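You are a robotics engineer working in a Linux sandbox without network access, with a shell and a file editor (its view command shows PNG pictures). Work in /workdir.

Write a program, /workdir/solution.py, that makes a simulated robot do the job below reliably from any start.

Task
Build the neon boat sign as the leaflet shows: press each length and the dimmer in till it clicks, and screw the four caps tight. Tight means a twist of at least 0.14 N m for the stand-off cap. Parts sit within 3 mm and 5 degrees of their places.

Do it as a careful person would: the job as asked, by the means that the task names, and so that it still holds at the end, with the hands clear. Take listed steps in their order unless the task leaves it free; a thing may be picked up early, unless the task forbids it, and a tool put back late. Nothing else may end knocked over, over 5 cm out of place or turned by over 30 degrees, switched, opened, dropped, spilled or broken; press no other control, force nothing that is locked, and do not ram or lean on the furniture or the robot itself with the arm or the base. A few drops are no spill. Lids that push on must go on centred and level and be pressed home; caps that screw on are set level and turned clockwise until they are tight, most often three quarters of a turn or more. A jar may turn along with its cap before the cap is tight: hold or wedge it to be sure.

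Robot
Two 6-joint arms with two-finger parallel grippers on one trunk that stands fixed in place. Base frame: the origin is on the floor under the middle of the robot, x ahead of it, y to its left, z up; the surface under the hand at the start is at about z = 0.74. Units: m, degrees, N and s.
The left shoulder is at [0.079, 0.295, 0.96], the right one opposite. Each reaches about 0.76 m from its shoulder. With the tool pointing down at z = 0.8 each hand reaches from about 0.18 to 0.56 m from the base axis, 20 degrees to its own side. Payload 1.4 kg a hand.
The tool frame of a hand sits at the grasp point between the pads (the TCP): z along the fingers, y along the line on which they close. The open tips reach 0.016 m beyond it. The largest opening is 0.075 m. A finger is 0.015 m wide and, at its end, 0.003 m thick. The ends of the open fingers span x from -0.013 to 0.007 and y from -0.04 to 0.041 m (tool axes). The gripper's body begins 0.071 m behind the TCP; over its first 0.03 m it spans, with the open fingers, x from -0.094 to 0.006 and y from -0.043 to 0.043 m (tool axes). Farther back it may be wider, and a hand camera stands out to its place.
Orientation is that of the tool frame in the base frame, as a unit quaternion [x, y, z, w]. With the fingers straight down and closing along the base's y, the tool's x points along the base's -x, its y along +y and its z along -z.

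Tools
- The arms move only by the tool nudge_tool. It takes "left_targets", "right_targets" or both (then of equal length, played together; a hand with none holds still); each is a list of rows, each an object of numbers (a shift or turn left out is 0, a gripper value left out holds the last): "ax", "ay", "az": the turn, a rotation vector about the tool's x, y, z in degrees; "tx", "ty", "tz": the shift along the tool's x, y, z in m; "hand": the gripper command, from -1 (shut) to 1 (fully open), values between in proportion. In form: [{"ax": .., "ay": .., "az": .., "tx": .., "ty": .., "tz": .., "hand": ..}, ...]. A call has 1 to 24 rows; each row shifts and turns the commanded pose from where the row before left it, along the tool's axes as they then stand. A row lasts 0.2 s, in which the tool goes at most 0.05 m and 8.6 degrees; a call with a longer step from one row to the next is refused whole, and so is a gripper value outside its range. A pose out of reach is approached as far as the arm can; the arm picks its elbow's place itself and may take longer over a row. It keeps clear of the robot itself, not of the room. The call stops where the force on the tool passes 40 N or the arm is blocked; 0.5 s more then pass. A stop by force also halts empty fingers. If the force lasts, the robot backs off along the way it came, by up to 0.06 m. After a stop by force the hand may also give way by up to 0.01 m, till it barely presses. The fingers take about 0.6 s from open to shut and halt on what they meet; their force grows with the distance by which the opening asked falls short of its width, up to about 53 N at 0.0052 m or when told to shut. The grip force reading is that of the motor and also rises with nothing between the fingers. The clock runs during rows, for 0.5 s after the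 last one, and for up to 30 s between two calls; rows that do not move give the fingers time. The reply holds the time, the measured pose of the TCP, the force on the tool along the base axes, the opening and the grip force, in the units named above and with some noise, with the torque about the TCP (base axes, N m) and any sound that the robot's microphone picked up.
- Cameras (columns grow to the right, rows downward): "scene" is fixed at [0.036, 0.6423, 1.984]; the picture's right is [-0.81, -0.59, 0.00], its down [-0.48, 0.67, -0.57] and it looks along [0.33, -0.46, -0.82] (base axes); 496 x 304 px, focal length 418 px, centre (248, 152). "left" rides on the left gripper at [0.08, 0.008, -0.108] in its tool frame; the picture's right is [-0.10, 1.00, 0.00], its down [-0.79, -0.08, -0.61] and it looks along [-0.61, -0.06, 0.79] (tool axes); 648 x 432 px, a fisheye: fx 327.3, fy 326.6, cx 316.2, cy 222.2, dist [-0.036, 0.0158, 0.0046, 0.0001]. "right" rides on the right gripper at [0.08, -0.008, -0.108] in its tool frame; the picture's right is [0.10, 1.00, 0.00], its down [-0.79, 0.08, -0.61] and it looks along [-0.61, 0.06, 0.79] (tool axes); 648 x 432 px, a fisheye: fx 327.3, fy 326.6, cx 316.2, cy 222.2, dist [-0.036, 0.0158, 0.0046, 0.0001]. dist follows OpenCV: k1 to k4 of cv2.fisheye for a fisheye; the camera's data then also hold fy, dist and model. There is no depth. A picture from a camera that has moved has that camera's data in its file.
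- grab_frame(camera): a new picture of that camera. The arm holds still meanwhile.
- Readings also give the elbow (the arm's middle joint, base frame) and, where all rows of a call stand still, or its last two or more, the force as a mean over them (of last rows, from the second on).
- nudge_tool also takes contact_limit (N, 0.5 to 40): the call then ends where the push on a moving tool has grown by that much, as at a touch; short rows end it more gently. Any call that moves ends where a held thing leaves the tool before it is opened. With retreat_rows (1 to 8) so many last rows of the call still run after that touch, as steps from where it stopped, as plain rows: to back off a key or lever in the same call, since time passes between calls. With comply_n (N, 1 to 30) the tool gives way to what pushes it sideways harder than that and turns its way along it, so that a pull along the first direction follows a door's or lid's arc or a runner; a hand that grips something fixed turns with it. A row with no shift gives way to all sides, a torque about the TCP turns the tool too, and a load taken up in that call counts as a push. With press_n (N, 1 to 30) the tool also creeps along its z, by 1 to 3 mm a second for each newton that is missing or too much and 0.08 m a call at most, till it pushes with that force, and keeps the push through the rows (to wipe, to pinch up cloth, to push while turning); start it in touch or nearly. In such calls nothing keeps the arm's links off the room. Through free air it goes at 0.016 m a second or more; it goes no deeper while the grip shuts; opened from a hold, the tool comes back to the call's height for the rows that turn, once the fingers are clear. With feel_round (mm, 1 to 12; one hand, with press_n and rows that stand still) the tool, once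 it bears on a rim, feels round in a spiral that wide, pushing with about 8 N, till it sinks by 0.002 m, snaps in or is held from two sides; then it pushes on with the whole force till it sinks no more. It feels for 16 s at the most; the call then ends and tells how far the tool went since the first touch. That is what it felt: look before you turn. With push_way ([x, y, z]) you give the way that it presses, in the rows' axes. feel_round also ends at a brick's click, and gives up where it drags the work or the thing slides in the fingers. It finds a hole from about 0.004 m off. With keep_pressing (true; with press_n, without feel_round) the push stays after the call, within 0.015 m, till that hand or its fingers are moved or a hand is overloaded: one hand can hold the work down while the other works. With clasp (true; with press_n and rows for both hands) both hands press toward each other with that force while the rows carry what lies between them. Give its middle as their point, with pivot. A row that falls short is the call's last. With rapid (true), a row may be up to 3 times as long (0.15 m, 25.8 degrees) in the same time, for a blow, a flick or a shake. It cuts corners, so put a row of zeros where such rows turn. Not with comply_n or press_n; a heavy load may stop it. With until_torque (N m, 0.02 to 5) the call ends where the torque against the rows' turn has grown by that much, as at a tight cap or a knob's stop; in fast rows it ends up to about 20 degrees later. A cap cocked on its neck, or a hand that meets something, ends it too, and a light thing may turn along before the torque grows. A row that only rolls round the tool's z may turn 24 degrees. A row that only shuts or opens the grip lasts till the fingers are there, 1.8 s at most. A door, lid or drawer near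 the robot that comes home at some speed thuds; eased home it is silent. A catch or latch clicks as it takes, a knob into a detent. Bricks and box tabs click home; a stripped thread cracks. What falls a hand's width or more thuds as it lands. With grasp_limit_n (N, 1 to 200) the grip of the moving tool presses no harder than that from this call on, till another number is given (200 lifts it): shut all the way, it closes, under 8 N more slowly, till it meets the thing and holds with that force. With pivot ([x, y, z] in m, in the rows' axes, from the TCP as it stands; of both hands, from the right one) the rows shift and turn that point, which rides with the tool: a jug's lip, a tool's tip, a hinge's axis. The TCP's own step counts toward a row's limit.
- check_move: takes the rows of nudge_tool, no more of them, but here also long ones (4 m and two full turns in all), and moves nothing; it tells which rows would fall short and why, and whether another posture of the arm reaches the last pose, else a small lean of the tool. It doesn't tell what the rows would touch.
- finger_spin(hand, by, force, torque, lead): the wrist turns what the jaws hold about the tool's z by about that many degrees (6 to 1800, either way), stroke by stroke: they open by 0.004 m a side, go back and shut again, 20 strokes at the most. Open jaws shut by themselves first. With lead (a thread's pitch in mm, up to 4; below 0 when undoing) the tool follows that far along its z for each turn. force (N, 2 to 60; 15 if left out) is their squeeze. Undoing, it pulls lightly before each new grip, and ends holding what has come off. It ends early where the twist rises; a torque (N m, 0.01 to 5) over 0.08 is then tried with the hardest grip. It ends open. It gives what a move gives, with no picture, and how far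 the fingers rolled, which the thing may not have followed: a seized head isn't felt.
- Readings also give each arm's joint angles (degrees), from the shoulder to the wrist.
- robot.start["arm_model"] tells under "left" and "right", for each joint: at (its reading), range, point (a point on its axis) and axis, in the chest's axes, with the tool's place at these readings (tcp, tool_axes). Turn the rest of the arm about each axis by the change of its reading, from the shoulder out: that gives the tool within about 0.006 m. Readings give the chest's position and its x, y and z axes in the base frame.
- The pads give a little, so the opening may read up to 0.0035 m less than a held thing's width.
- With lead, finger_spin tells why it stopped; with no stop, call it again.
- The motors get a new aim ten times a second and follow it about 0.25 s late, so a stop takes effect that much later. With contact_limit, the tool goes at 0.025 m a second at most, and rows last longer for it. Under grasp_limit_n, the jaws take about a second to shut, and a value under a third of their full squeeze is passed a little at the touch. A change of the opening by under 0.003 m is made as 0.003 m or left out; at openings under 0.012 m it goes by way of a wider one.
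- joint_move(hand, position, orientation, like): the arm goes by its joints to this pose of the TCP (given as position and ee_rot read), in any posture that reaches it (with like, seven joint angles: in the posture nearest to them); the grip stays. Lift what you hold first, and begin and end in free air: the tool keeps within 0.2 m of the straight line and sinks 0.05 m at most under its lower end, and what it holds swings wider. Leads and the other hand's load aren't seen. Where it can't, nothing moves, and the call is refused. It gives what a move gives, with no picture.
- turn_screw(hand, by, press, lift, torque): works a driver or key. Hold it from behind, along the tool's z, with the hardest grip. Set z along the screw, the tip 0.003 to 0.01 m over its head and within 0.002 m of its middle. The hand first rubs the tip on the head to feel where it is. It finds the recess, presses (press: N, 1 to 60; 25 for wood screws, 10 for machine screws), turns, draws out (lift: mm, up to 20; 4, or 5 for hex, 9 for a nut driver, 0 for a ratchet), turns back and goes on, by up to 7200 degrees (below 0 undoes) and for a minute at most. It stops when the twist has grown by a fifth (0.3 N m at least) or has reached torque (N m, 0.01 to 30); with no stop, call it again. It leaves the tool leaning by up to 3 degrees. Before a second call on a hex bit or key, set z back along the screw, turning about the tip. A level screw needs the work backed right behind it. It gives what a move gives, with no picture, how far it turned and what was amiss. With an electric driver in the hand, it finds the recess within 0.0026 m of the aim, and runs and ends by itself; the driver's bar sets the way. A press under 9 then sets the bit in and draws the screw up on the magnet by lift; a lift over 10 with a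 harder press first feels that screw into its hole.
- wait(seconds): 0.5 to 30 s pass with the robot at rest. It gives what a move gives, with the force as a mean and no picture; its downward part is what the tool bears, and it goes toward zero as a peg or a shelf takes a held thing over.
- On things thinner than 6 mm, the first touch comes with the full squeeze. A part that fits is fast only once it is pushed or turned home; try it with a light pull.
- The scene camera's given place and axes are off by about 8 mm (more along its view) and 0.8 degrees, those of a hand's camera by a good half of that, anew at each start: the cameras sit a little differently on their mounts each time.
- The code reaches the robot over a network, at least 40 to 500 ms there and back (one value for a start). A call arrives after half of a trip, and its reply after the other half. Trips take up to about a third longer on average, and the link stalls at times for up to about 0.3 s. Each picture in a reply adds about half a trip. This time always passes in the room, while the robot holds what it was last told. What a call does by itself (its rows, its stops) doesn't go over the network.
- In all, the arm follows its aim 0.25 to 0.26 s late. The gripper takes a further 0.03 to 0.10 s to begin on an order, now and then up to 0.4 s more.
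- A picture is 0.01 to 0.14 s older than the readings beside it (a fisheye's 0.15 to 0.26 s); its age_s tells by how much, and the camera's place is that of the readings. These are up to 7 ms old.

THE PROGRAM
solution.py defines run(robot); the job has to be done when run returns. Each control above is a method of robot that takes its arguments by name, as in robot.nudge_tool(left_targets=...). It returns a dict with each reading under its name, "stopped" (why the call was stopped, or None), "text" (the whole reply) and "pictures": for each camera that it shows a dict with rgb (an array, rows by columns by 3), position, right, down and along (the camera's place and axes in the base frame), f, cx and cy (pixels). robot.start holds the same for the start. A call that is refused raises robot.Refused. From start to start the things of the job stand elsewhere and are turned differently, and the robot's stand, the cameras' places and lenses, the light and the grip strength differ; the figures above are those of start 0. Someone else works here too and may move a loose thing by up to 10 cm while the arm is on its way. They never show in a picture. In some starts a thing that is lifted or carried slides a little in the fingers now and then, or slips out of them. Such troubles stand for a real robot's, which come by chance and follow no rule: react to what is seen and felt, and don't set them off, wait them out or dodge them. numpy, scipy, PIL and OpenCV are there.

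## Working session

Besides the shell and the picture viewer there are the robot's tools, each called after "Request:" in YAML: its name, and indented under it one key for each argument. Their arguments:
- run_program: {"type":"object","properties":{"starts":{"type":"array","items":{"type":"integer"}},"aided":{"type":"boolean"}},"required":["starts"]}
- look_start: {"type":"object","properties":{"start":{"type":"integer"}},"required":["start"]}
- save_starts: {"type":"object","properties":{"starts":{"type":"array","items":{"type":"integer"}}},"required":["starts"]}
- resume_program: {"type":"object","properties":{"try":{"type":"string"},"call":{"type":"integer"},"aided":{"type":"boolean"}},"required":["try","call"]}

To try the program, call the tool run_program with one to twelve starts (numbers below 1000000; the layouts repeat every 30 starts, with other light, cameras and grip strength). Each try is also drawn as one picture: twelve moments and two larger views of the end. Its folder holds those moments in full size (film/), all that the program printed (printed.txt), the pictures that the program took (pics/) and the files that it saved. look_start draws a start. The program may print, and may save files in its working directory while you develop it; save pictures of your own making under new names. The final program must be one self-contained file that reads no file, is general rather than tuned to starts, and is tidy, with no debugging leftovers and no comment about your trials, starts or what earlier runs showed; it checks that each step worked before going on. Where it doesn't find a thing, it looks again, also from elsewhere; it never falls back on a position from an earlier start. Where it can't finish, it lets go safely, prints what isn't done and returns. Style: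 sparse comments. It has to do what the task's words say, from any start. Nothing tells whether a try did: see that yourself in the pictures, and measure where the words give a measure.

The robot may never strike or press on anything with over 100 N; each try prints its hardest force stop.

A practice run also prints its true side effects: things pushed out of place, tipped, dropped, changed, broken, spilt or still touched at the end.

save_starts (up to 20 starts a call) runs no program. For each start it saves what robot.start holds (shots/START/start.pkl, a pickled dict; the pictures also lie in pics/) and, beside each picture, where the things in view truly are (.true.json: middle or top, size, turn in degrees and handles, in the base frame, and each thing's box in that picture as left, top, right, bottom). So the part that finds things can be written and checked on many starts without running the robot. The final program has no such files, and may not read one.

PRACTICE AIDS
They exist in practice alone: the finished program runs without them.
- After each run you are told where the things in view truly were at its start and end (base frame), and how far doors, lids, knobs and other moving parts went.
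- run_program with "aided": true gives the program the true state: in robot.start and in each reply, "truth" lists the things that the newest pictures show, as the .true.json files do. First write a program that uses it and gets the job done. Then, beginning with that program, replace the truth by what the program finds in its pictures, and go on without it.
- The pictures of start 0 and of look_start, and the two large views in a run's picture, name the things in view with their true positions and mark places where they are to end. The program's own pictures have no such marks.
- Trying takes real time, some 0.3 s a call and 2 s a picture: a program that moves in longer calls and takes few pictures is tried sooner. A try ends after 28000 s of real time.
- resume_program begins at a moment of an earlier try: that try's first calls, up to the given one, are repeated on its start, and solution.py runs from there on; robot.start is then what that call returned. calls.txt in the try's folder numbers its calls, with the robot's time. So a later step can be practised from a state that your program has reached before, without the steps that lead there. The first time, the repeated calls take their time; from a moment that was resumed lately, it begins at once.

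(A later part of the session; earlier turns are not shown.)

```bash
cd /workdir && wc -l src/*.py && cat src/10_geom.py src/20_shapes.py
```

```text
  164 src/10_geom.py
  135 src/20_shapes.py
  375 src/30_vision.py
  201 src/40_arm.py
  126 src/50_bench.py
  209 src/60_plan.py
 1210 total
"""Builds the neon boat sign with two arms, working from the hand cameras."""
import functools

import cv2
import numpy as np
from scipy.spatial.transform import Rotation

TABLE_Z = 0.74
BOARD_Z = 0.7665
UP = np.array([0.0, 0.0, 1.0])
DOWN = np.diag([-1.0, 1.0, -1.0])
SIDE = {'left': 1, 'right': -1}


class Trouble(Exception):
    """A step did not work out; it may be tried again."""


# ---------------------------------------------------------------- geometry

def pose(rot=None, pos=(0.0, 0.0, 0.0)):
    rot, pos = np.eye(3) if rot is None else np.asarray(rot), np.asarray(pos, float)
    out = np.zeros(np.broadcast_shapes(rot.shape[:-2], pos.shape[:-1]) + (4, 4))
    out[..., :3, :3], out[..., :3, 3], out[..., 3, 3] = rot, pos, 1
    return out


def turn(axis, degrees):
    a = np.radians(degrees)
    i, j = (axis + 1) % 3, (axis + 2) % 3
    out = np.zeros(np.shape(a) + (3, 3))
    out[..., axis, axis] = 1
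    out[..., i, i] = out[..., j, j] = np.cos(a)
    out[..., j, i], out[..., i, j] = np.sin(a), -np.sin(a)
    return out


def inv(m):
    rot = np.swapaxes(m[..., :3, :3], -1, -2)
    return pose(rot, -(rot @ m[..., :3, 3:])[..., 0])


def apply(m, points):
    points = np.asarray(points, float)
    if m.ndim == 2:
        return points @ m[:3, :3].T + m[:3, 3]
    return points @ np.swapaxes(m[..., :3, :3], -1, -2) + m[..., None, :3, 3]


def twist(x):
    return pose(Rotation.from_rotvec(x[3:]).as_matrix(), x[:3])


def untwist(m):
    return np.concatenate([m[..., :3, 3], Rotation.from_matrix(m[..., :3, :3]).as_rotvec()], -1)


def shifted(m, offset):
    out = np.array(m)
    out[..., :3, 3] += offset
    return out


def flat_pose(x, y, z, yaw):
    return pose(turn(2, yaw), np.stack(np.broadcast_arrays(x, y, z), -1))


def yaw_of(m):
    return np.degrees(np.arctan2(m[..., 1, 0], m[..., 0, 0]))


def unit(v):
    return v / np.maximum(np.linalg.norm(v, axis=-1, keepdims=True), 1e-12)


def norm(v):
    return np.linalg.norm(v, axis=-1)


def angle_between(a, b):
    return np.degrees(np.arccos(np.clip(np.sum(unit(a) * unit(b), -1), -1, 1)))


def blend(a, b, count):
    """Poses on the straight way from a to b, without a."""
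    t = np.arange(1, count + 1)[:, None] / count
    spin = untwist(inv(a) @ b)[3:]
    return pose(a[:3, :3] @ Rotation.from_rotvec(spin * t).as_matrix(), a[:3, 3] + t * (b[:3, 3] - a[:3, 3]))


def grid(*axes):
    return np.stack(np.meshgrid(*axes, indexing='ij'), -1).reshape(-1, len(axes))


# ---------------------------------------------------------------- kinematics

JOINT_AXES = (2, 1, 1, 1, 2, 0)
LINKS = ((0.02, 0, 0), (0, 0, 0.264), (0.245, 0, 0.06), (0.0741, 0, 0), (0, 0, 0))
FLANGE = pose([[0, 0, 1], [0, 1, 0], [-1, 0, 0]], (0.1663, 0, -0.044))
LINK_MASSES = ((1, 1.47, (0, 0, 0.13)), (2, 0.98, (0.12, 0, 0.055)), (3, 0.47, (0.055, 0, 0.03)),
               (4, 0.4, (0, 0, 0)), (5, 0.75, (0.07, 0, -0.01)))


def arm_root(hand):
    return np.array([0.06, 0.3 * SIDE[hand], 0.96])


def link_frames(hand, q):
    frames = [pose(turn(2, q[..., 0]), arm_root(hand))]
    for j in range(1, 6):
        frames.append(frames[-1] @ pose(turn(JOINT_AXES[j], q[..., j]), LINKS[j - 1]))
    return frames


def forward(hand, q):
    return link_frames(hand, q)[-1] @ FLANGE


def inverse(hand, m):
    """Joint angles for tool poses; NaN where the arm is too short."""
    rot = m[..., :3, :3]
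    wrist = m[..., :3, 3] - 0.1663 * rot[..., 2] - 0.044 * rot[..., 0] - arm_root(hand)
    q1 = np.degrees(np.arctan2(wrist[..., 1], wrist[..., 0]))
    local = turn(2, -q1) @ rot
    q5 = np.degrees(np.arcsin(np.clip(local[..., 1, 2], -1, 1)))
    pitch = np.arctan2(-local[..., 2, 2], local[..., 0, 2])
    rest = turn(2, -q5) @ turn(1, -np.degrees(pitch)) @ local
    q6 = np.degrees(np.arctan2(rest[..., 2, 1], rest[..., 1, 1]))
    out = np.hypot(wrist[..., 0], wrist[..., 1]) - 0.02 - 0.0741 * np.cos(pitch)
    high = wrist[..., 2] + 0.0741 * np.sin(pitch)
    a, b, d = 0.264, np.hypot(0.245, 0.06), np.hypot(out, high)
    with np.errstate(invalid='ignore'):
        q2 = np.degrees(np.arctan2(out, high) - np.arccos((a * a + d * d - b * b) / (2 * a * d)))
        q3 = np.degrees(np.pi / 2 - np.arccos((a * a + b * b - d * d) / (2 * a * b)) + np.arctan2(0.06, 0.245))
    return np.stack([q1, q2, q3, np.degrees(pitch) - q2 - q3, q5, q6], -1)


def jacobian(hand, q, point=None):
    """Rows: shift of the point (m) and turn (rad) for one radian of each joint."""
    frames = link_frames(hand, q)
    point = (frames[-1] @ FLANGE)[..., :3, 3] if point is None else point
    axes = [f[..., :3, a] for f, a in zip(frames, JOINT_AXES)]
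    return np.stack([np.concatenate([np.cross(a, point - f[..., :3, 3]), a], -1) for a, f in zip(axes, frames)], -1)


def weight_torque(hand, q):
    frames = link_frames(hand, q)
    torque, mass, moment = np.zeros(np.shape(q)), 0.0, 0.0
    for j, m, centre in LINK_MASSES[::-1]:
        mass += m
        moment = moment + m * (frames[j][..., :3, :3] @ np.array(centre, float) + frames[j][..., :3, 3])
        lever, axis = moment - mass * frames[j][..., :3, 3], frames[j][..., :3, JOINT_AXES[j]]
        torque[..., j] = 9.81 * (lever[..., 0] * axis[..., 1] - lever[..., 1] * axis[..., 0])
    return torque


def read_joints(hand, reply):
    """Joint readings, sharpened by the finer reading of the tool's position."""
    j, side = reply[hand + '_joint angles'], SIDE[hand]
    q = np.array([-side * j[0], j[1], j[3] - 90, j[4], side * (j[5] - 90), -side * j[6]])
    jac = np.radians(jacobian(hand, q)[:3])
    miss = np.array(reply[hand + '_position']) - forward(hand, q)[:3, 3]
    return q + jac.T @ np.linalg.solve(jac @ jac.T + np.eye(3) * 0.002 ** 2, miss)

# ---------------------------------------------------------------- the kit (mm; board: x right, y up)

MM = 0.001
BOARD_HALF = np.array([0.18, 0.135])
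CLIP_HEIGHT = 0.0095
D_SECTION = np.array([(-6, 4.5), (-6, 0), (-2, 0), (2, 0), (6, 0), (6, 4.5)]
                     + [(6 * np.cos(a), 9 + 6 * np.sin(a)) for a in np.linspace(0, np.pi, 9)]) * MM


def resample(line, step):
    run = np.concatenate([[0], np.cumsum(norm(np.diff(line, axis=0)))])
    at = np.linspace(0, run[-1], max(int(round(run[-1] / step)), 1) + 1)
    return np.stack([np.interp(at, run, column) for column in line.T], 1)


def filleted(corners, radius):
    corners = np.array(corners, float)
    out = [corners[0]]
    for a, b, c in zip(corners, corners[1:], corners[2:]):
        u, v = unit(a - b), unit(c - b)
        half = np.arccos(u @ v) / 2
        centre = b + unit(u + v) * radius / np.sin(half)
        spokes = [b + w * radius / np.tan(half) - centre for w in (u, v)]
        out += list(centre + radius * unit(np.linspace(*spokes, 16)))
    return np.array(out + [corners[-1]])


def tangents(line):
    return unit(np.gradient(line, axis=0))


def sweep(line, section):
    across = np.cross(UP, tangents(line))
    return line[:, None] + across[:, None] * section[:, :1] + UP * section[:, 1:]


class Shape:
    """A solid made of rings, resting on z = 0, with the line along which it can be gripped."""

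    def __init__(self, name, colour, rings, line, width, turns=(0,)):
        self.name, self.colour, self.rings, self.line, self.width, self.turns = name, colour, rings, line, width, turns
        self.points = rings.reshape(-1, 3)
        self.height, self.radius = self.points[:, 2].max(), norm(self.points[:, :2]).max()
        self.upright, self.on_side, self.to_upright = self, None, np.eye(4)
        along, around = np.diff(rings, axis=0), np.roll(rings, -1, 1) - rings
        faces = unit(np.cross(around[:-1] + around[1:], along + np.roll(along, -1, 1)))
        edges = [(rings[:-1] + along / 2, along, faces, np.roll(faces, 1, 1))]
        for end, sign in ((0, -1), (-1, 1)):
            lid = np.broadcast_to(sign * unit(along[end].mean(0)), faces[end].shape)
            edges.append((rings[end] + around[end] / 2, around[end], faces[end], lid))
        self.edges = [np.concatenate([e[i].reshape(-1, 3) for e in edges]) for i in range(4)]
        self.end = np.repeat([0, 1, 2], [e[0].size // 3 for e in edges])

    def outline(self, eye):
        """Points of the silhouette seen from the eye, the outward directions there, and the end that each is on."""
        at, along, first, second = self.edges
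        rim = np.sum((eye - at) * first, 1) * np.sum((eye - at) * second, 1) < 0
        out = unit(np.cross(along[rim], eye - at[rim]))
        return at[rim], out * np.sign(np.sum(out * (first + second)[rim], 1, keepdims=True)), self.end[rim]


def make_length(name, colour, path, turns=(0,)):
    line = resample(np.c_[path, np.zeros(len(path))] * MM, 0.004)
    shape = Shape(name, colour, sweep(line, D_SECTION), line, 0.012, turns)
    if len(path) == 2:
        lay = pose(turn(0, 90), (0, 0.0075, 0.006))
        shape.on_side = Shape(name, colour, apply(lay, shape.rings), line, 0.015)
        shape.on_side.upright, shape.on_side.to_upright = shape, lay
    return shape


def make_straight(name, colour, length):
    return make_length(name, colour, [(-length / 2, 0), (length / 2, 0)], (0, 180))


def make_dimmer():
    line = np.linspace((-0.025, 0, 0), (0.025, 0, 0), 13)
    section = resample(np.array([(-13, 0), (13, 0), (13, 15), (-13, 15), (-13, 0)]) * MM, 0.0041)[:-1]
    return Shape('dimmer', 'grey', sweep(line, section), line, 0.026, (0, 180))


def make_cap():
    rim = turn(2, np.arange(0, 360, 15)) @ (0.01, 0, 0)
    return Shape('cap', 'grey', rim + np.linspace(0, 0.012, 4)[:, None, None] * UP, np.zeros((1, 3)), 0.02)


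class Place:
    """Where a part belongs on the board, and the clips that take it."""

    def __init__(self, shape, x, y, clips=(), yaw=0):
        self.shape, self.seat = shape, flat_pose(x * MM, y * MM, 0, yaw)
        self.clips, self.state = np.reshape(clips, (-1, 2)) * MM, 'empty'


def make_places():
    """The leaflet's steps, in their order."""
    u, a = np.linspace(-58, 58, 117), np.linspace(0, np.pi, 90)
    wave = make_length('wave', 'blue', np.c_[u, 4.9 * np.sin(u * np.pi / 29)], (0, 180))
    hull = make_length('hull', 'red', filleted([(-82, 15), (-56, -15), (56, -15), (82, 15)], 18))
    jib = make_length('jib', 'green', filleted([(28, 44), (-34, -44), (28, -44)], 9))
    mainsail = make_length('mainsail', 'pink', filleted([(-32, 49), (38, -49), (-32, -49)], 9))
    sun = make_length('sun', 'orange', np.c_[40 * np.cos(a), 40 * np.sin(a) - 20])
    gull = make_length('gull', 'white', filleted([(-24, 7.5), (0, -8), (24, 7.5)], 9))
    cap = make_cap()
    return [Place(wave, -70, -108, [(-29, 0), (29, 0)]), Place(wave, 70, -108, [(-29, 0), (29, 0)]),
            Place(hull, -60, -59, [(-42, -15), (42, -15)]),
            Place(make_straight('deck line', 'white', 104), -60, -41, [(-34.5, 0), (34.5, 0)]),
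            Place(make_straight('mast', 'white', 140), -60, 48, [(-49, 0), (30.5, 0)], 90),
            Place(make_straight('pennant', 'red', 36), -25, 113, [(0, 0)]),
            Place(jib, -114, 32, [(17.5, 28.5), (6, -44)]),
            Place(mainsail, -2, 37, [(-19.5, 31.5), (-7.5, -49)]),
            Place(make_straight('horizon', 'purple', 112), 108, -22, [(-28, 0), (28, 0)]),
            Place(sun, 108, 16, [(-30, 6.7), (30, 6.7)]),
            Place(make_straight('long gleam', 'yellow', 72), 108, -50, [(-24.5, 0), (24.5, 0)]),
            Place(make_straight('short gleam', 'yellow', 40), 108, -78, [(0, 0)]),
            Place(gull, 52, 100.5, [(-14.6, 1), (14.6, 1)]), Place(gull, 112, 74.4, [(-14.6, 1), (14.6, 1)]),
            Place(make_dimmer(), -150, 58, [(0, 0)], 90)] + [Place(cap, x, y) for x, y in grid((160, -160), (-115, 115))]


# ---------------------------------------------------------------- the hand (tool frame)

MOUNT = {'left': pose(Rotation.from_matrix([[-0.0972, -0.7871, -0.6091], [0.9953, -0.0768, -0.0596],
                                            [0.0002, -0.6121, 0.7908]]).as_matrix(), (0.0798, 0.0079, -0.1073)),
         'right': pose(Rotation.from_matrix([[0.0978, -0.787, -0.6091], [0.9952, 0.0773, 0.06],
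                                             [-0.0002, -0.6121, 0.7908]]).as_matrix(), (0.0799, -0.0079, -0.1073))}
FINGER_CORNERS = np.array([
    [(5.94, 0, 16), (6.41, 2.37, 16), (6.41, 7.23, -11.49), (6.51, 23.21, -50), (-4.49, -0.82, 16), (-46.71, 1.56, -31.18)],
    [(5.25, 0, 16), (6.62, 2.87, 16), (6.34, 7.87, -11.12), (6.62, 23.69, -50), (-4.43, -0.13, 16), (-46.81, 2.18, -31.08)]]) * MM
FINGER_RINGS = np.array([[(6.4, 0, z), (6.4, thick, z), (back, thick, z), (back, 0, z)] for z, thick, back in
                         ((16, 2.7, -4.5), (-11.3, 7.6, -29), (-31, 15.6, -47), (-50, 23.5, -52), (-71, 24, -52))]) * MM
WIDE_OPEN = 0.075


def finger(points, side, opening):
    return (points + np.array([0, opening / 2, 0])) * np.array([1, side, 1])
```

```bash
cd /workdir && cat src/30_vision.py
```

```text
# ---------------------------------------------------------------- pictures

TABLE_RGB = np.array([76.0, 130.0, 102.0])
COLOURS = {  # hue from, to; saturation from, to; least brightness
    'table': (136, 168, 0.27, 0.54, 35), 'red': (-14, 15, 0.48, 1, 65), 'orange': (16, 41, 0.55, 1, 115),
    'yellow': (43, 72, 0.42, 1, 100), 'green': (105, 141, 0.54, 1, 65), 'blue': (196, 225, 0.58, 1, 85),
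    'purple': (255, 298, 0.35, 1, 75), 'pink': (310, 348, 0.22, 0.75, 100), 'white': (0, 360, 0, 0.22, 135),
    'grey': (0, 360, 0, 0.2, 72), 'floor': (195, 235, 0.25, 0.7, 45)}


def sample(image, at):
    at = np.asarray(at, np.float32)
    return cv2.remap(image, at[..., 0], at[..., 1], cv2.INTER_LINEAR)


def disc(radius):
    return cv2.getStructuringElement(cv2.MORPH_ELLIPSE, (2 * radius + 1,) * 2)


def table_gain(rgb, otherwise):
    """Channel gains that give the green table top its usual colour."""
    pixels = rgb[:340:3, ::3].reshape(-1, 3).astype(float)
    r, g, b = pixels.T
    green = (g > 1.35 * r) & (g < 2.2 * r) & (g > 1.1 * b) & (g < 1.55 * b) & (g > 60)
    return TABLE_RGB / np.median(pixels[green], 0) if green.sum() > 600 else otherwise


class Picture:
    def __init__(self, shot, gain, mount, opening):
        self.focal, self.centre = np.array([shot['f'], shot['fy']]), np.array([shot['cx'], shot['cy']])
        self.dist, self.opening, self.masks = shot['dist'], opening, {}
        self.rgb = cv2.GaussianBlur(shot['rgb'].astype(np.float32), (0, 0), 0.7) * gain.astype(np.float32)
        self.hsv = cv2.cvtColor(self.rgb, cv2.COLOR_RGB2HSV)
        self.camera = self.tool = None
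        self.set_mount(mount)

    def set_mount(self, mount):
        self.mount = mount
        clear = np.zeros(self.rgb.shape[:2], np.uint8)
        cv2.circle(clear, tuple(int(c) for c in self.centre), int(1.07 * self.focal[0]), 1, -1)
        slides = grid((0.008, -0.05), np.linspace(-0.062, 0.062, 5), (-0.052, -0.09))
        solids = [slides] + [finger(FINGER_RINGS[i:i + 2].reshape(-1, 3), side, self.opening)
                             for side in (1, -1) for i in range(3)]
        for solid in solids:
            cv2.fillConvexPoly(clear, cv2.convexHull(self.project(apply(inv(mount), solid)).astype(np.int32)), 0)
        self.clear = cv2.erode(clear, disc(4), borderValue=0).astype(np.float32)

    def place(self, tool):
        self.tool, self.camera = tool, tool @ self.mount

    def project(self, points):
        off = np.maximum(norm(points[..., :2]), 1e-9)
        angle = np.minimum(np.arctan2(off, points[..., 2]), 1.5)
        bent = angle * np.polyval([*self.dist[::-1], 1], angle ** 2)
        return points[..., :2] * (bent / off)[..., None] * self.focal + self.centre

    def mask(self, colour):
        if colour not in self.masks:
            low, high, pale, strong, dim = COLOURS[colour]
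            hue, saturation, value = np.moveaxis(self.hsv, -1, 0)
            self.masks[colour] = (((hue - low) % 360 <= high - low) & (saturation >= pale)
                                  & (saturation <= strong) & (value >= dim)).astype(np.float32)
        return self.masks[colour]

    def pixels(self, frame, points):
        return self.project(apply(inv(self.camera) @ frame, points))


def plane_points(half, step, z=0.0):
    x, y = (np.arange(-h, h + step / 2, step) for h in half)
    return np.stack(np.broadcast_arrays(x, y[:, None], z), -1)


# ---------------------------------------------------------------- fitting models to edges

def profiles(picture, to_camera, points, across, reach):
    """Pixel rows across the given points, in half-pixel steps, and a pixel's size at each."""
    at, across = apply(to_camera, points), across @ to_camera[:3, :3].T
    size = norm(at) / picture.focal[0]
    steps = np.arange(-2 * reach, 2 * reach + 1) / 2
    return picture.project(at[:, None] + (across * size[:, None])[:, None] * steps[:, None]), size, steps


def summit(strength, choice, steps):
    rows, best = np.arange(len(choice)), choice.argmax(1).clip(2, len(steps) - 3)
    a, b, c = (strength[rows, best + d] for d in (-2, 0, 2))
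    return steps[best] + np.clip(0.5 * (a - c) / np.minimum(a - 2 * b + c, -1e-6), -0.75, 0.75), choice[rows, best]


def measure_edges(picture, to_camera, points, across, reach, inside, clear):
    """Finds, across each point, where a mask ends. Gives offsets (px), pixel sizes, found and visible."""
    at, size, steps = profiles(picture, to_camera, points, across, reach + 3)
    rgb, member, free = sample(picture.rgb, at), sample(inside, at), sample(clear, at)
    strength, steps = norm(rgb[:, 6:-2] - rgb[:, 2:-6]), steps[4:-4]
    gate = member[:, :-8] * (1 - member[:, 8:]) * free[:, :-8] * free[:, 8:]
    offset, score = summit(strength, np.minimum(strength, 30 + strength / 4) * gate * (1 - 0.3 * (steps / reach) ** 2), steps)
    return offset, size, score > 10, free[:, len(steps) // 2:len(steps) // 2 + 9].min(1) > 0.5


def measure_lines(picture, to_camera, points, across, reach, widths, clear):
    """The same for thin light lines of the given apparent widths."""
    at, size, steps = profiles(picture, to_camera, points, across, reach + 14)
    grey, free = sample(picture.rgb, at).min(-1), sample(clear, at)
    half = np.clip(np.rint(widths / size), 2, 11).astype(int)[:, None]
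    rows, columns = np.arange(len(points))[:, None], np.arange(24, len(steps) - 24)
    left, right = grey[rows, columns - 2 * half], grey[rows, columns + 2 * half]
    strength = sum(grey[rows, columns + k * (half // 2)] for k in (-1, 0, 1)) / 3 - (left + right) / 2
    gate = (abs(left - right) < 0.5 * strength) * free[rows, columns - 2 * half] * free[rows, columns + 2 * half]
    offset, score = summit(strength, np.minimum(strength, 20 + strength / 4) * gate, steps[columns])
    visible = (free[:, len(steps) // 2] > 0.5) & (widths / size > 1.2)
    return offset, size, (score > 11) & visible, visible


class Fit:
    """Refines a pose on measured edges. The guess is trusted as far as the spreads (m, degrees) about the pivot say."""

    def __init__(self, measure, guess, spreads, reaches, pivot=(0, 0, 0), start=None):
        prior = np.diag(1 / np.r_[spreads[:3], np.radians(spreads[3:])] ** 2)
        about = pose(None, pivot)
        self.pose = guess if start is None else start
        for reach in reaches:
            points, across, offset, size, found, visible, trust = (np.concatenate(c) for c in zip(*measure(self.pose, reach)))
            jac = (np.c_[across, np.cross(points - pivot, across)] / size[:, None])[found]
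            away, step = untwist(inv(guess @ about) @ self.pose @ about), np.zeros(6)
            for scale in (reach, reach / 2, reach / 4, reach / 4):
                weight = trust[found] / (1 + ((offset[found] - jac @ step) / scale) ** 2) ** 2
                self.information = jac.T @ (jac * weight[:, None])
                step = np.linalg.solve(self.information + prior, jac.T @ (weight * offset[found]) - prior @ away)
            self.pose = self.pose @ about @ twist(step) @ inv(about)
        miss = np.full(len(offset), 9.0)
        miss[found] = abs(offset[found] - jac @ step)
        self.count, self.visible = int((miss < 1.2).sum()), int((visible | found).sum())
        self.share = self.count / max(self.visible, 1)
        self.misfit = np.mean(np.minimum(miss[visible | found], 2) ** 2) if self.visible else 4.0
        self.covariance = np.linalg.inv(self.information + prior)


def shape_edges(picture, frame, shape, reach, clear=None, trust=1.0):
    to_camera = inv(picture.camera) @ frame
    points, across, _ = shape.outline(inv(to_camera)[:3, 3])
    clear = picture.clear if clear is None else clear
    found = measure_edges(picture, to_camera, points, across, reach, picture.mask(shape.colour), clear)
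    return points, across, *found, np.full(len(points), trust)


def fit_shape(pictures, shape, guess, spreads, reaches, start=None):
    return Fit(lambda frame, reach: [shape_edges(p, frame, shape, reach) for p in pictures],
               guess, spreads, reaches, start=start)


def fit_mount(hand, pictures):
    """Finds the camera's true place on the hand from the outline of the fingers."""
    def outline(picture):
        points, across = [], []
        for corners, side in zip(FINGER_CORNERS, (SIDE[hand], -SIDE[hand])):
            c = finger(corners, side, picture.opening)
            for a, b, count, ends in ((0, 1, 2, 0.3), (1, 2, 7, 0.1), (2, 3, 10, 0.12), (5, 4, 14, 0.08)):
                at = c[a] + np.linspace(ends, 1 - ends, count)[:, None] * (c[b] - c[a])
                points.append(at)
                across.append(side * unit(np.cross(c[b] - c[a], at - eye)))
        return np.concatenate(points), np.concatenate(across)

    def measure(to_camera, reach):
        for p, (points, across) in zip(pictures, outlines):
            found = measure_edges(p, to_camera, points, across, reach, 1 - p.mask('table'), np.ones_like(p.clear))
            yield points, across, *found, np.ones(len(points))

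    eye, nominal = MOUNT[hand][:3, 3], inv(MOUNT[hand])
    outlines = [outline(p) for p in pictures]
    sideways = np.arange(-10.5, 11, 1.5)
    shifts, score = grid(sideways, sideways, np.arange(-24, 25, 3)) @ nominal[:3, :3] * MM, 0
    for p, (points, across) in zip(pictures, outlines):
        outer, inner = (sample(p.mask('table'), p.project(apply(nominal, points + side * across + shifts[:, None])))
                        for side in (MM, -MM))
        score = score + (outer - inner).sum(1)
    fit = Fit(measure, nominal, (0.006,) * 3 + (0.35,) * 3, (6, 4, 3, 3), eye,
              nominal @ pose(None, shifts[score.argmax()]))
    return inv(fit.pose) if fit.count > 30 * len(pictures) else None


# ---------------------------------------------------------------- seeing the board

def printed_lines(places):
    lines = [apply(p.seat, p.shape.line[1:-1]) for p in places if p.state == 'empty' and p.shape.width < 0.013]
    lines = [resample(line, 0.005) for line in lines] or [np.zeros((2, 3))]
    return np.concatenate(lines), np.concatenate([tangents(line) for line in lines])


def board_rim():
    t = np.linspace(-0.95, 0.95, 30)
    sides = [(np.c_[t, t * 0 + s], (0, s, 0)) for s in (1, -1)] + [(np.c_[t * 0 + s, t], (s, 0, 0)) for s in (1, -1)]
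    points = np.concatenate([at * (BOARD_HALF - 0.0005) for at, _ in sides])
    return np.c_[points, np.zeros(len(points))], np.repeat([out for _, out in sides], len(t), 0).astype(float)


def covered(picture, solids):
    """The picture's clear pixels, less those behind the given (pose, shape) pairs."""
    clear = picture.clear.astype(np.uint8)
    for frame, shape in solids:
        rings = picture.pixels(frame, shape.rings).astype(np.int32)
        for pair in zip(rings, rings[1:]):
            cv2.fillConvexPoly(clear, cv2.convexHull(np.concatenate(pair)), 0)
    return cv2.erode(clear, disc(2)).astype(np.float32)


def fit_board(picture, places, guess, spreads, reaches, held=(), start=None):
    lines, along = printed_lines(places)
    rim, outward = board_rim()
    seated = [p for p in places if p.state == 'seated']
    clear = covered(picture, held)
    bare = covered(picture, [*held, *[(guess @ p.seat, p.shape) for p in seated]])

    def measure(frame, reach):
        to_camera = inv(picture.camera) @ frame
        eye = inv(to_camera)[:3, 3]
        across = unit(np.cross(along, lines - eye))
        widths = 0.003 * abs(np.sum(across * np.cross(UP, along), 1))
        yield lines, across, *measure_lines(picture, to_camera, lines, across, reach, widths, bare), np.full(len(lines), 2.0)
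        far = np.sum((eye - rim) * outward, 1) < 0
        across = unit(np.cross(np.cross(UP, outward), eye - rim))[far]
        found = measure_edges(picture, to_camera, rim[far], across, reach, 1 - picture.mask('table'), bare)
        yield rim[far], across, *found, np.full(far.sum(), 0.4)
        for p in seated:
            points, across, *found = shape_edges(picture, frame @ p.seat, p.shape, reach, clear, 0.4)
            yield apply(p.seat, points), across @ p.seat[:3, :3].T, *found

    return Fit(measure, guess, spreads, reaches, apply(inv(guess), picture.tool[:3, 3]), start)


def best_match(image, anchors, patterns, weights):
    """Lays each pattern of weighted points (in cells) at each anchor; gives the best score and anchor of each."""
    flat = np.array([1, image.shape[1]])
    anchors, patterns = np.rint(anchors).astype(int), np.rint(patterns).astype(int)
    scores = np.array([image.take((anchors @ flat)[:, None] + p, mode='clip') @ np.float32(weights) for p in patterns @ flat])
    return scores.max(1), anchors[scores.argmax(1)]


def spun(points, yaws):
    return apply(pose(turn(2, np.asarray(yaws, float))), points)[..., :2]


def align_board(picture, places, guess):
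    """Slides, turns and scales the pattern of lines and parts till it lies on the picture."""
    step, half = 0.002, np.array([0.28, 0.24])
    at = picture.pixels(guess, plane_points(half, step))
    light = cv2.morphologyEx(sample(picture.hsv[..., 2], at), cv2.MORPH_TOPHAT, disc(5))
    image = cv2.GaussianBlur(np.minimum(light, 30) * sample(picture.clear, at), (0, 0), 1.3)
    points = np.concatenate([apply(p.seat, p.shape.line[::2]) for p in places])
    scales, yaws = grid(np.arange(0.88, 1.13, 0.04), np.arange(-6, 7, 2)).T
    scores, cells = best_match(image, half / step + grid(*[np.arange(-24, 25, 2)] * 2),
                               spun(points, yaws) * scales[:, None, None] / step, np.ones(len(points)))
    best, eye = scores.argmax(), apply(inv(guess), picture.camera[:3, 3])
    return guess @ pose(turn(2, yaws[best]), eye + (np.r_[cells[best] * step - half, 0] - eye) / scales[best])


def find_board_near(picture, places, guesses):
    fits = [fit_board(picture, places, align_board(picture, places, g), (0.03,) * 3 + (5,) * 3, (10, 8, 6, 4, 3, 3))
            for g in guesses]
    best = max(fits, key=lambda f: f.count)
    return best if best.count > 90 and best.share > 0.6 else None


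def search_board(picture, places):
    """Looks for the board anywhere on the table; gives its fit or None."""
    step, half, middle = 0.012, np.array([0.48, 0.66]), flat_pose(0.45, 0, BOARD_Z, 0)
    at = picture.pixels(middle, plane_points(half, step))
    dark = ((picture.hsv[..., 2] < 85) & (picture.mask('table') + picture.mask('floor') == 0)).astype(np.float32)
    image = sample(cv2.blur((dark - picture.mask('table')) * picture.clear, (7, 7)), at)
    points, yaws = plane_points((0.21, 0.165), 0.03).reshape(-1, 3), np.arange(0, 180, 5)
    outside = (abs(points[:, :2]) - BOARD_HALF).max(1)
    scores, cells = best_match(image, grid(np.arange(20, 61), np.arange(20, 91)), spun(points, yaws) / step,
                               -np.sign(outside.round(3)))
    crosswise = abs((yaws - yaws[scores.argmax()]) % 180 - 90) < 45
    for best in (scores.argmax(), np.where(crosswise, scores, -np.inf).argmax()):
        fit = find_board_near(picture, places, [middle @ flat_pose(*cells[best] * step - half, 0, yaws[best] + about)
                                                for about in (0, 180)])
        if fit:
            return fit
    return None


# ---------------------------------------------------------------- seeing the parts

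TABLE = flat_pose(0.5, 0, TABLE_Z, 0)
TABLE_HALF, CELL = (0.42, 0.84), 0.003
RESTING = (0.02, 0.02, 0.003, 0.3, 0.3, 20)


class Thing:
    """A loose part, and from how far away it was seen."""

    def __init__(self, shape, frame, distance):
        self.shape, self.pose, self.distance = shape, frame, distance


@functools.cache
def pattern(shape):
    """Points on a part (weight 1) and around it (negative), from the middle of its line, for a number of yaws."""
    points = plane_points((shape.radius + 0.012,) * 2, 0.002).reshape(-1, 3)
    away = norm(points[:, None] - shape.line).min(1) - shape.width / 2
    if shape.width > 0.025:
        away = np.maximum(away, abs(points[:, 0]) - shape.line[-1, 0])
    inside, around = points[away < -0.001][::5], points[abs(away - 0.009) < 0.002][::5]
    anchor = shape.line[len(shape.line) // 2]
    yaws = np.arange(0, 1 if len(shape.line) == 1 else 360 // len(shape.turns), 7.5)
    return (yaws, spun(anchor[None], yaws)[:, 0], spun(np.r_[inside, around] - anchor, yaws) / CELL,
            np.r_[np.ones(len(inside)), np.full(len(around), -0.5)])


def fit_resting(pictures, shape, guess, reaches=(8, 5, 3, 3)):
    """Fits a part on the table; a straight length may stand on its foot or lie on either side."""
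    guess, shape = flat_pose(*guess[:2, 3], TABLE_Z, yaw_of(guess)), shape.upright
    ways = [(shape, guess)]
    if shape.on_side:
        ways += [(shape.on_side, guess @ pose(turn(2, half))) for half in (0, 180)]
    fits = [(s, fit_shape(pictures, s, g, RESTING, reaches)) for s, g in ways]
    return min(fits, key=lambda f: f[1].misfit)


def top_view(picture, height):
    """Where the cells of the table top lie in the picture, and which of them it shows well."""
    points = apply(shifted(TABLE, height * UP), plane_points(TABLE_HALF, CELL))
    at = picture.pixels(np.eye(4), points)
    rays = picture.camera[:3, 3] - points
    distance = norm(rays)
    return at, sample(picture.clear, at) * (distance < 0.6) * (rays[..., 2] > 0.4 * distance)


def find_parts(picture, shapes, skip):
    """The parts that the picture shows whole, outside the cells to be skipped."""
    at, clear = top_view(picture, 0.008)
    table, things = sample(picture.mask('table'), at) * clear, []
    for colour in sorted({s.colour for s in shapes} - {'white'}):
        kinds = [s for s in shapes if s.colour == colour or (s.colour, colour) == ('white', 'grey')]
        member = sample(picture.mask(colour), at) * clear * ~skip
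        image = np.float32(member - table)
        blobs = cv2.morphologyEx(np.uint8(member > 0.5), cv2.MORPH_OPEN, np.ones((2, 2), np.uint8))
        count, labels, boxes, _ = cv2.connectedComponentsWithStats(blobs)
        for label in range(1, count):
            x, y, w, h, area = boxes[label]
            if area > 1500 or table[max(y - 3, 0):y + h + 3, max(x - 3, 0):x + w + 3].sum() < 2 * (w + h):
                continue
            blob = cv2.dilate(np.uint8(labels[y:y + h, x:x + w] == label), disc(1))
            cells = np.argwhere(blob)[:, ::-1] + (x, y)
            for _ in range(3):
                thing = (image[cells[:, 1], cells[:, 0]] > 0.5).sum() > 20 and match_blob(picture, kinds, image, cells)
                if not thing:
                    break
                things.append(thing)
                line = apply(inv(TABLE) @ thing.pose, thing.shape.line)[:, :2]
                cells = cells[norm(cells[:, None] * CELL - TABLE_HALF - line).min(1) > thing.shape.width / 2 + 0.012]
    return things


def match_blob(picture, kinds, image, cells):
    """Explains a blob, or a piece of it, by the kind of part that fits best."""
    matches = []
    for shape in kinds:
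        yaws, anchors, points, weights = pattern(shape)
        scores, at = best_match(image, cells[::1 + len(cells) // 150], points, weights)
        best = scores.argmax()
        if scores[best] > 0.55 * abs(weights).sum():
            matches.append((scores[best], shape, TABLE @ flat_pose(*at[best] * CELL - TABLE_HALF - anchors[best], 0, yaws[best])))
    for _, shape, guess in sorted(matches, key=lambda m: -m[0])[:2]:
        shape, fit = fit_resting([picture], shape, guess)
        if is_whole(picture, shape, fit.pose) and abs(fit.pose[2, 3] - TABLE_Z) < 0.009:
            return Thing(shape, fit.pose, norm(fit.pose[:3, 3] - picture.camera[:3, 3]))
    return None


def is_whole(picture, shape, frame):
    """Whether the part's outline shows all round, at both its ends too."""
    _, _, offset, _, found, _, _ = shape_edges(picture, frame, shape, 3)
    good, end = found & (abs(offset) < 1.5), shape.outline(apply(inv(frame), picture.camera[:3, 3]))[2]
    return good.mean() > 0.7 and all(good[end == e].sum() >= 0.55 * (end == e).sum() for e in (1, 2))
```

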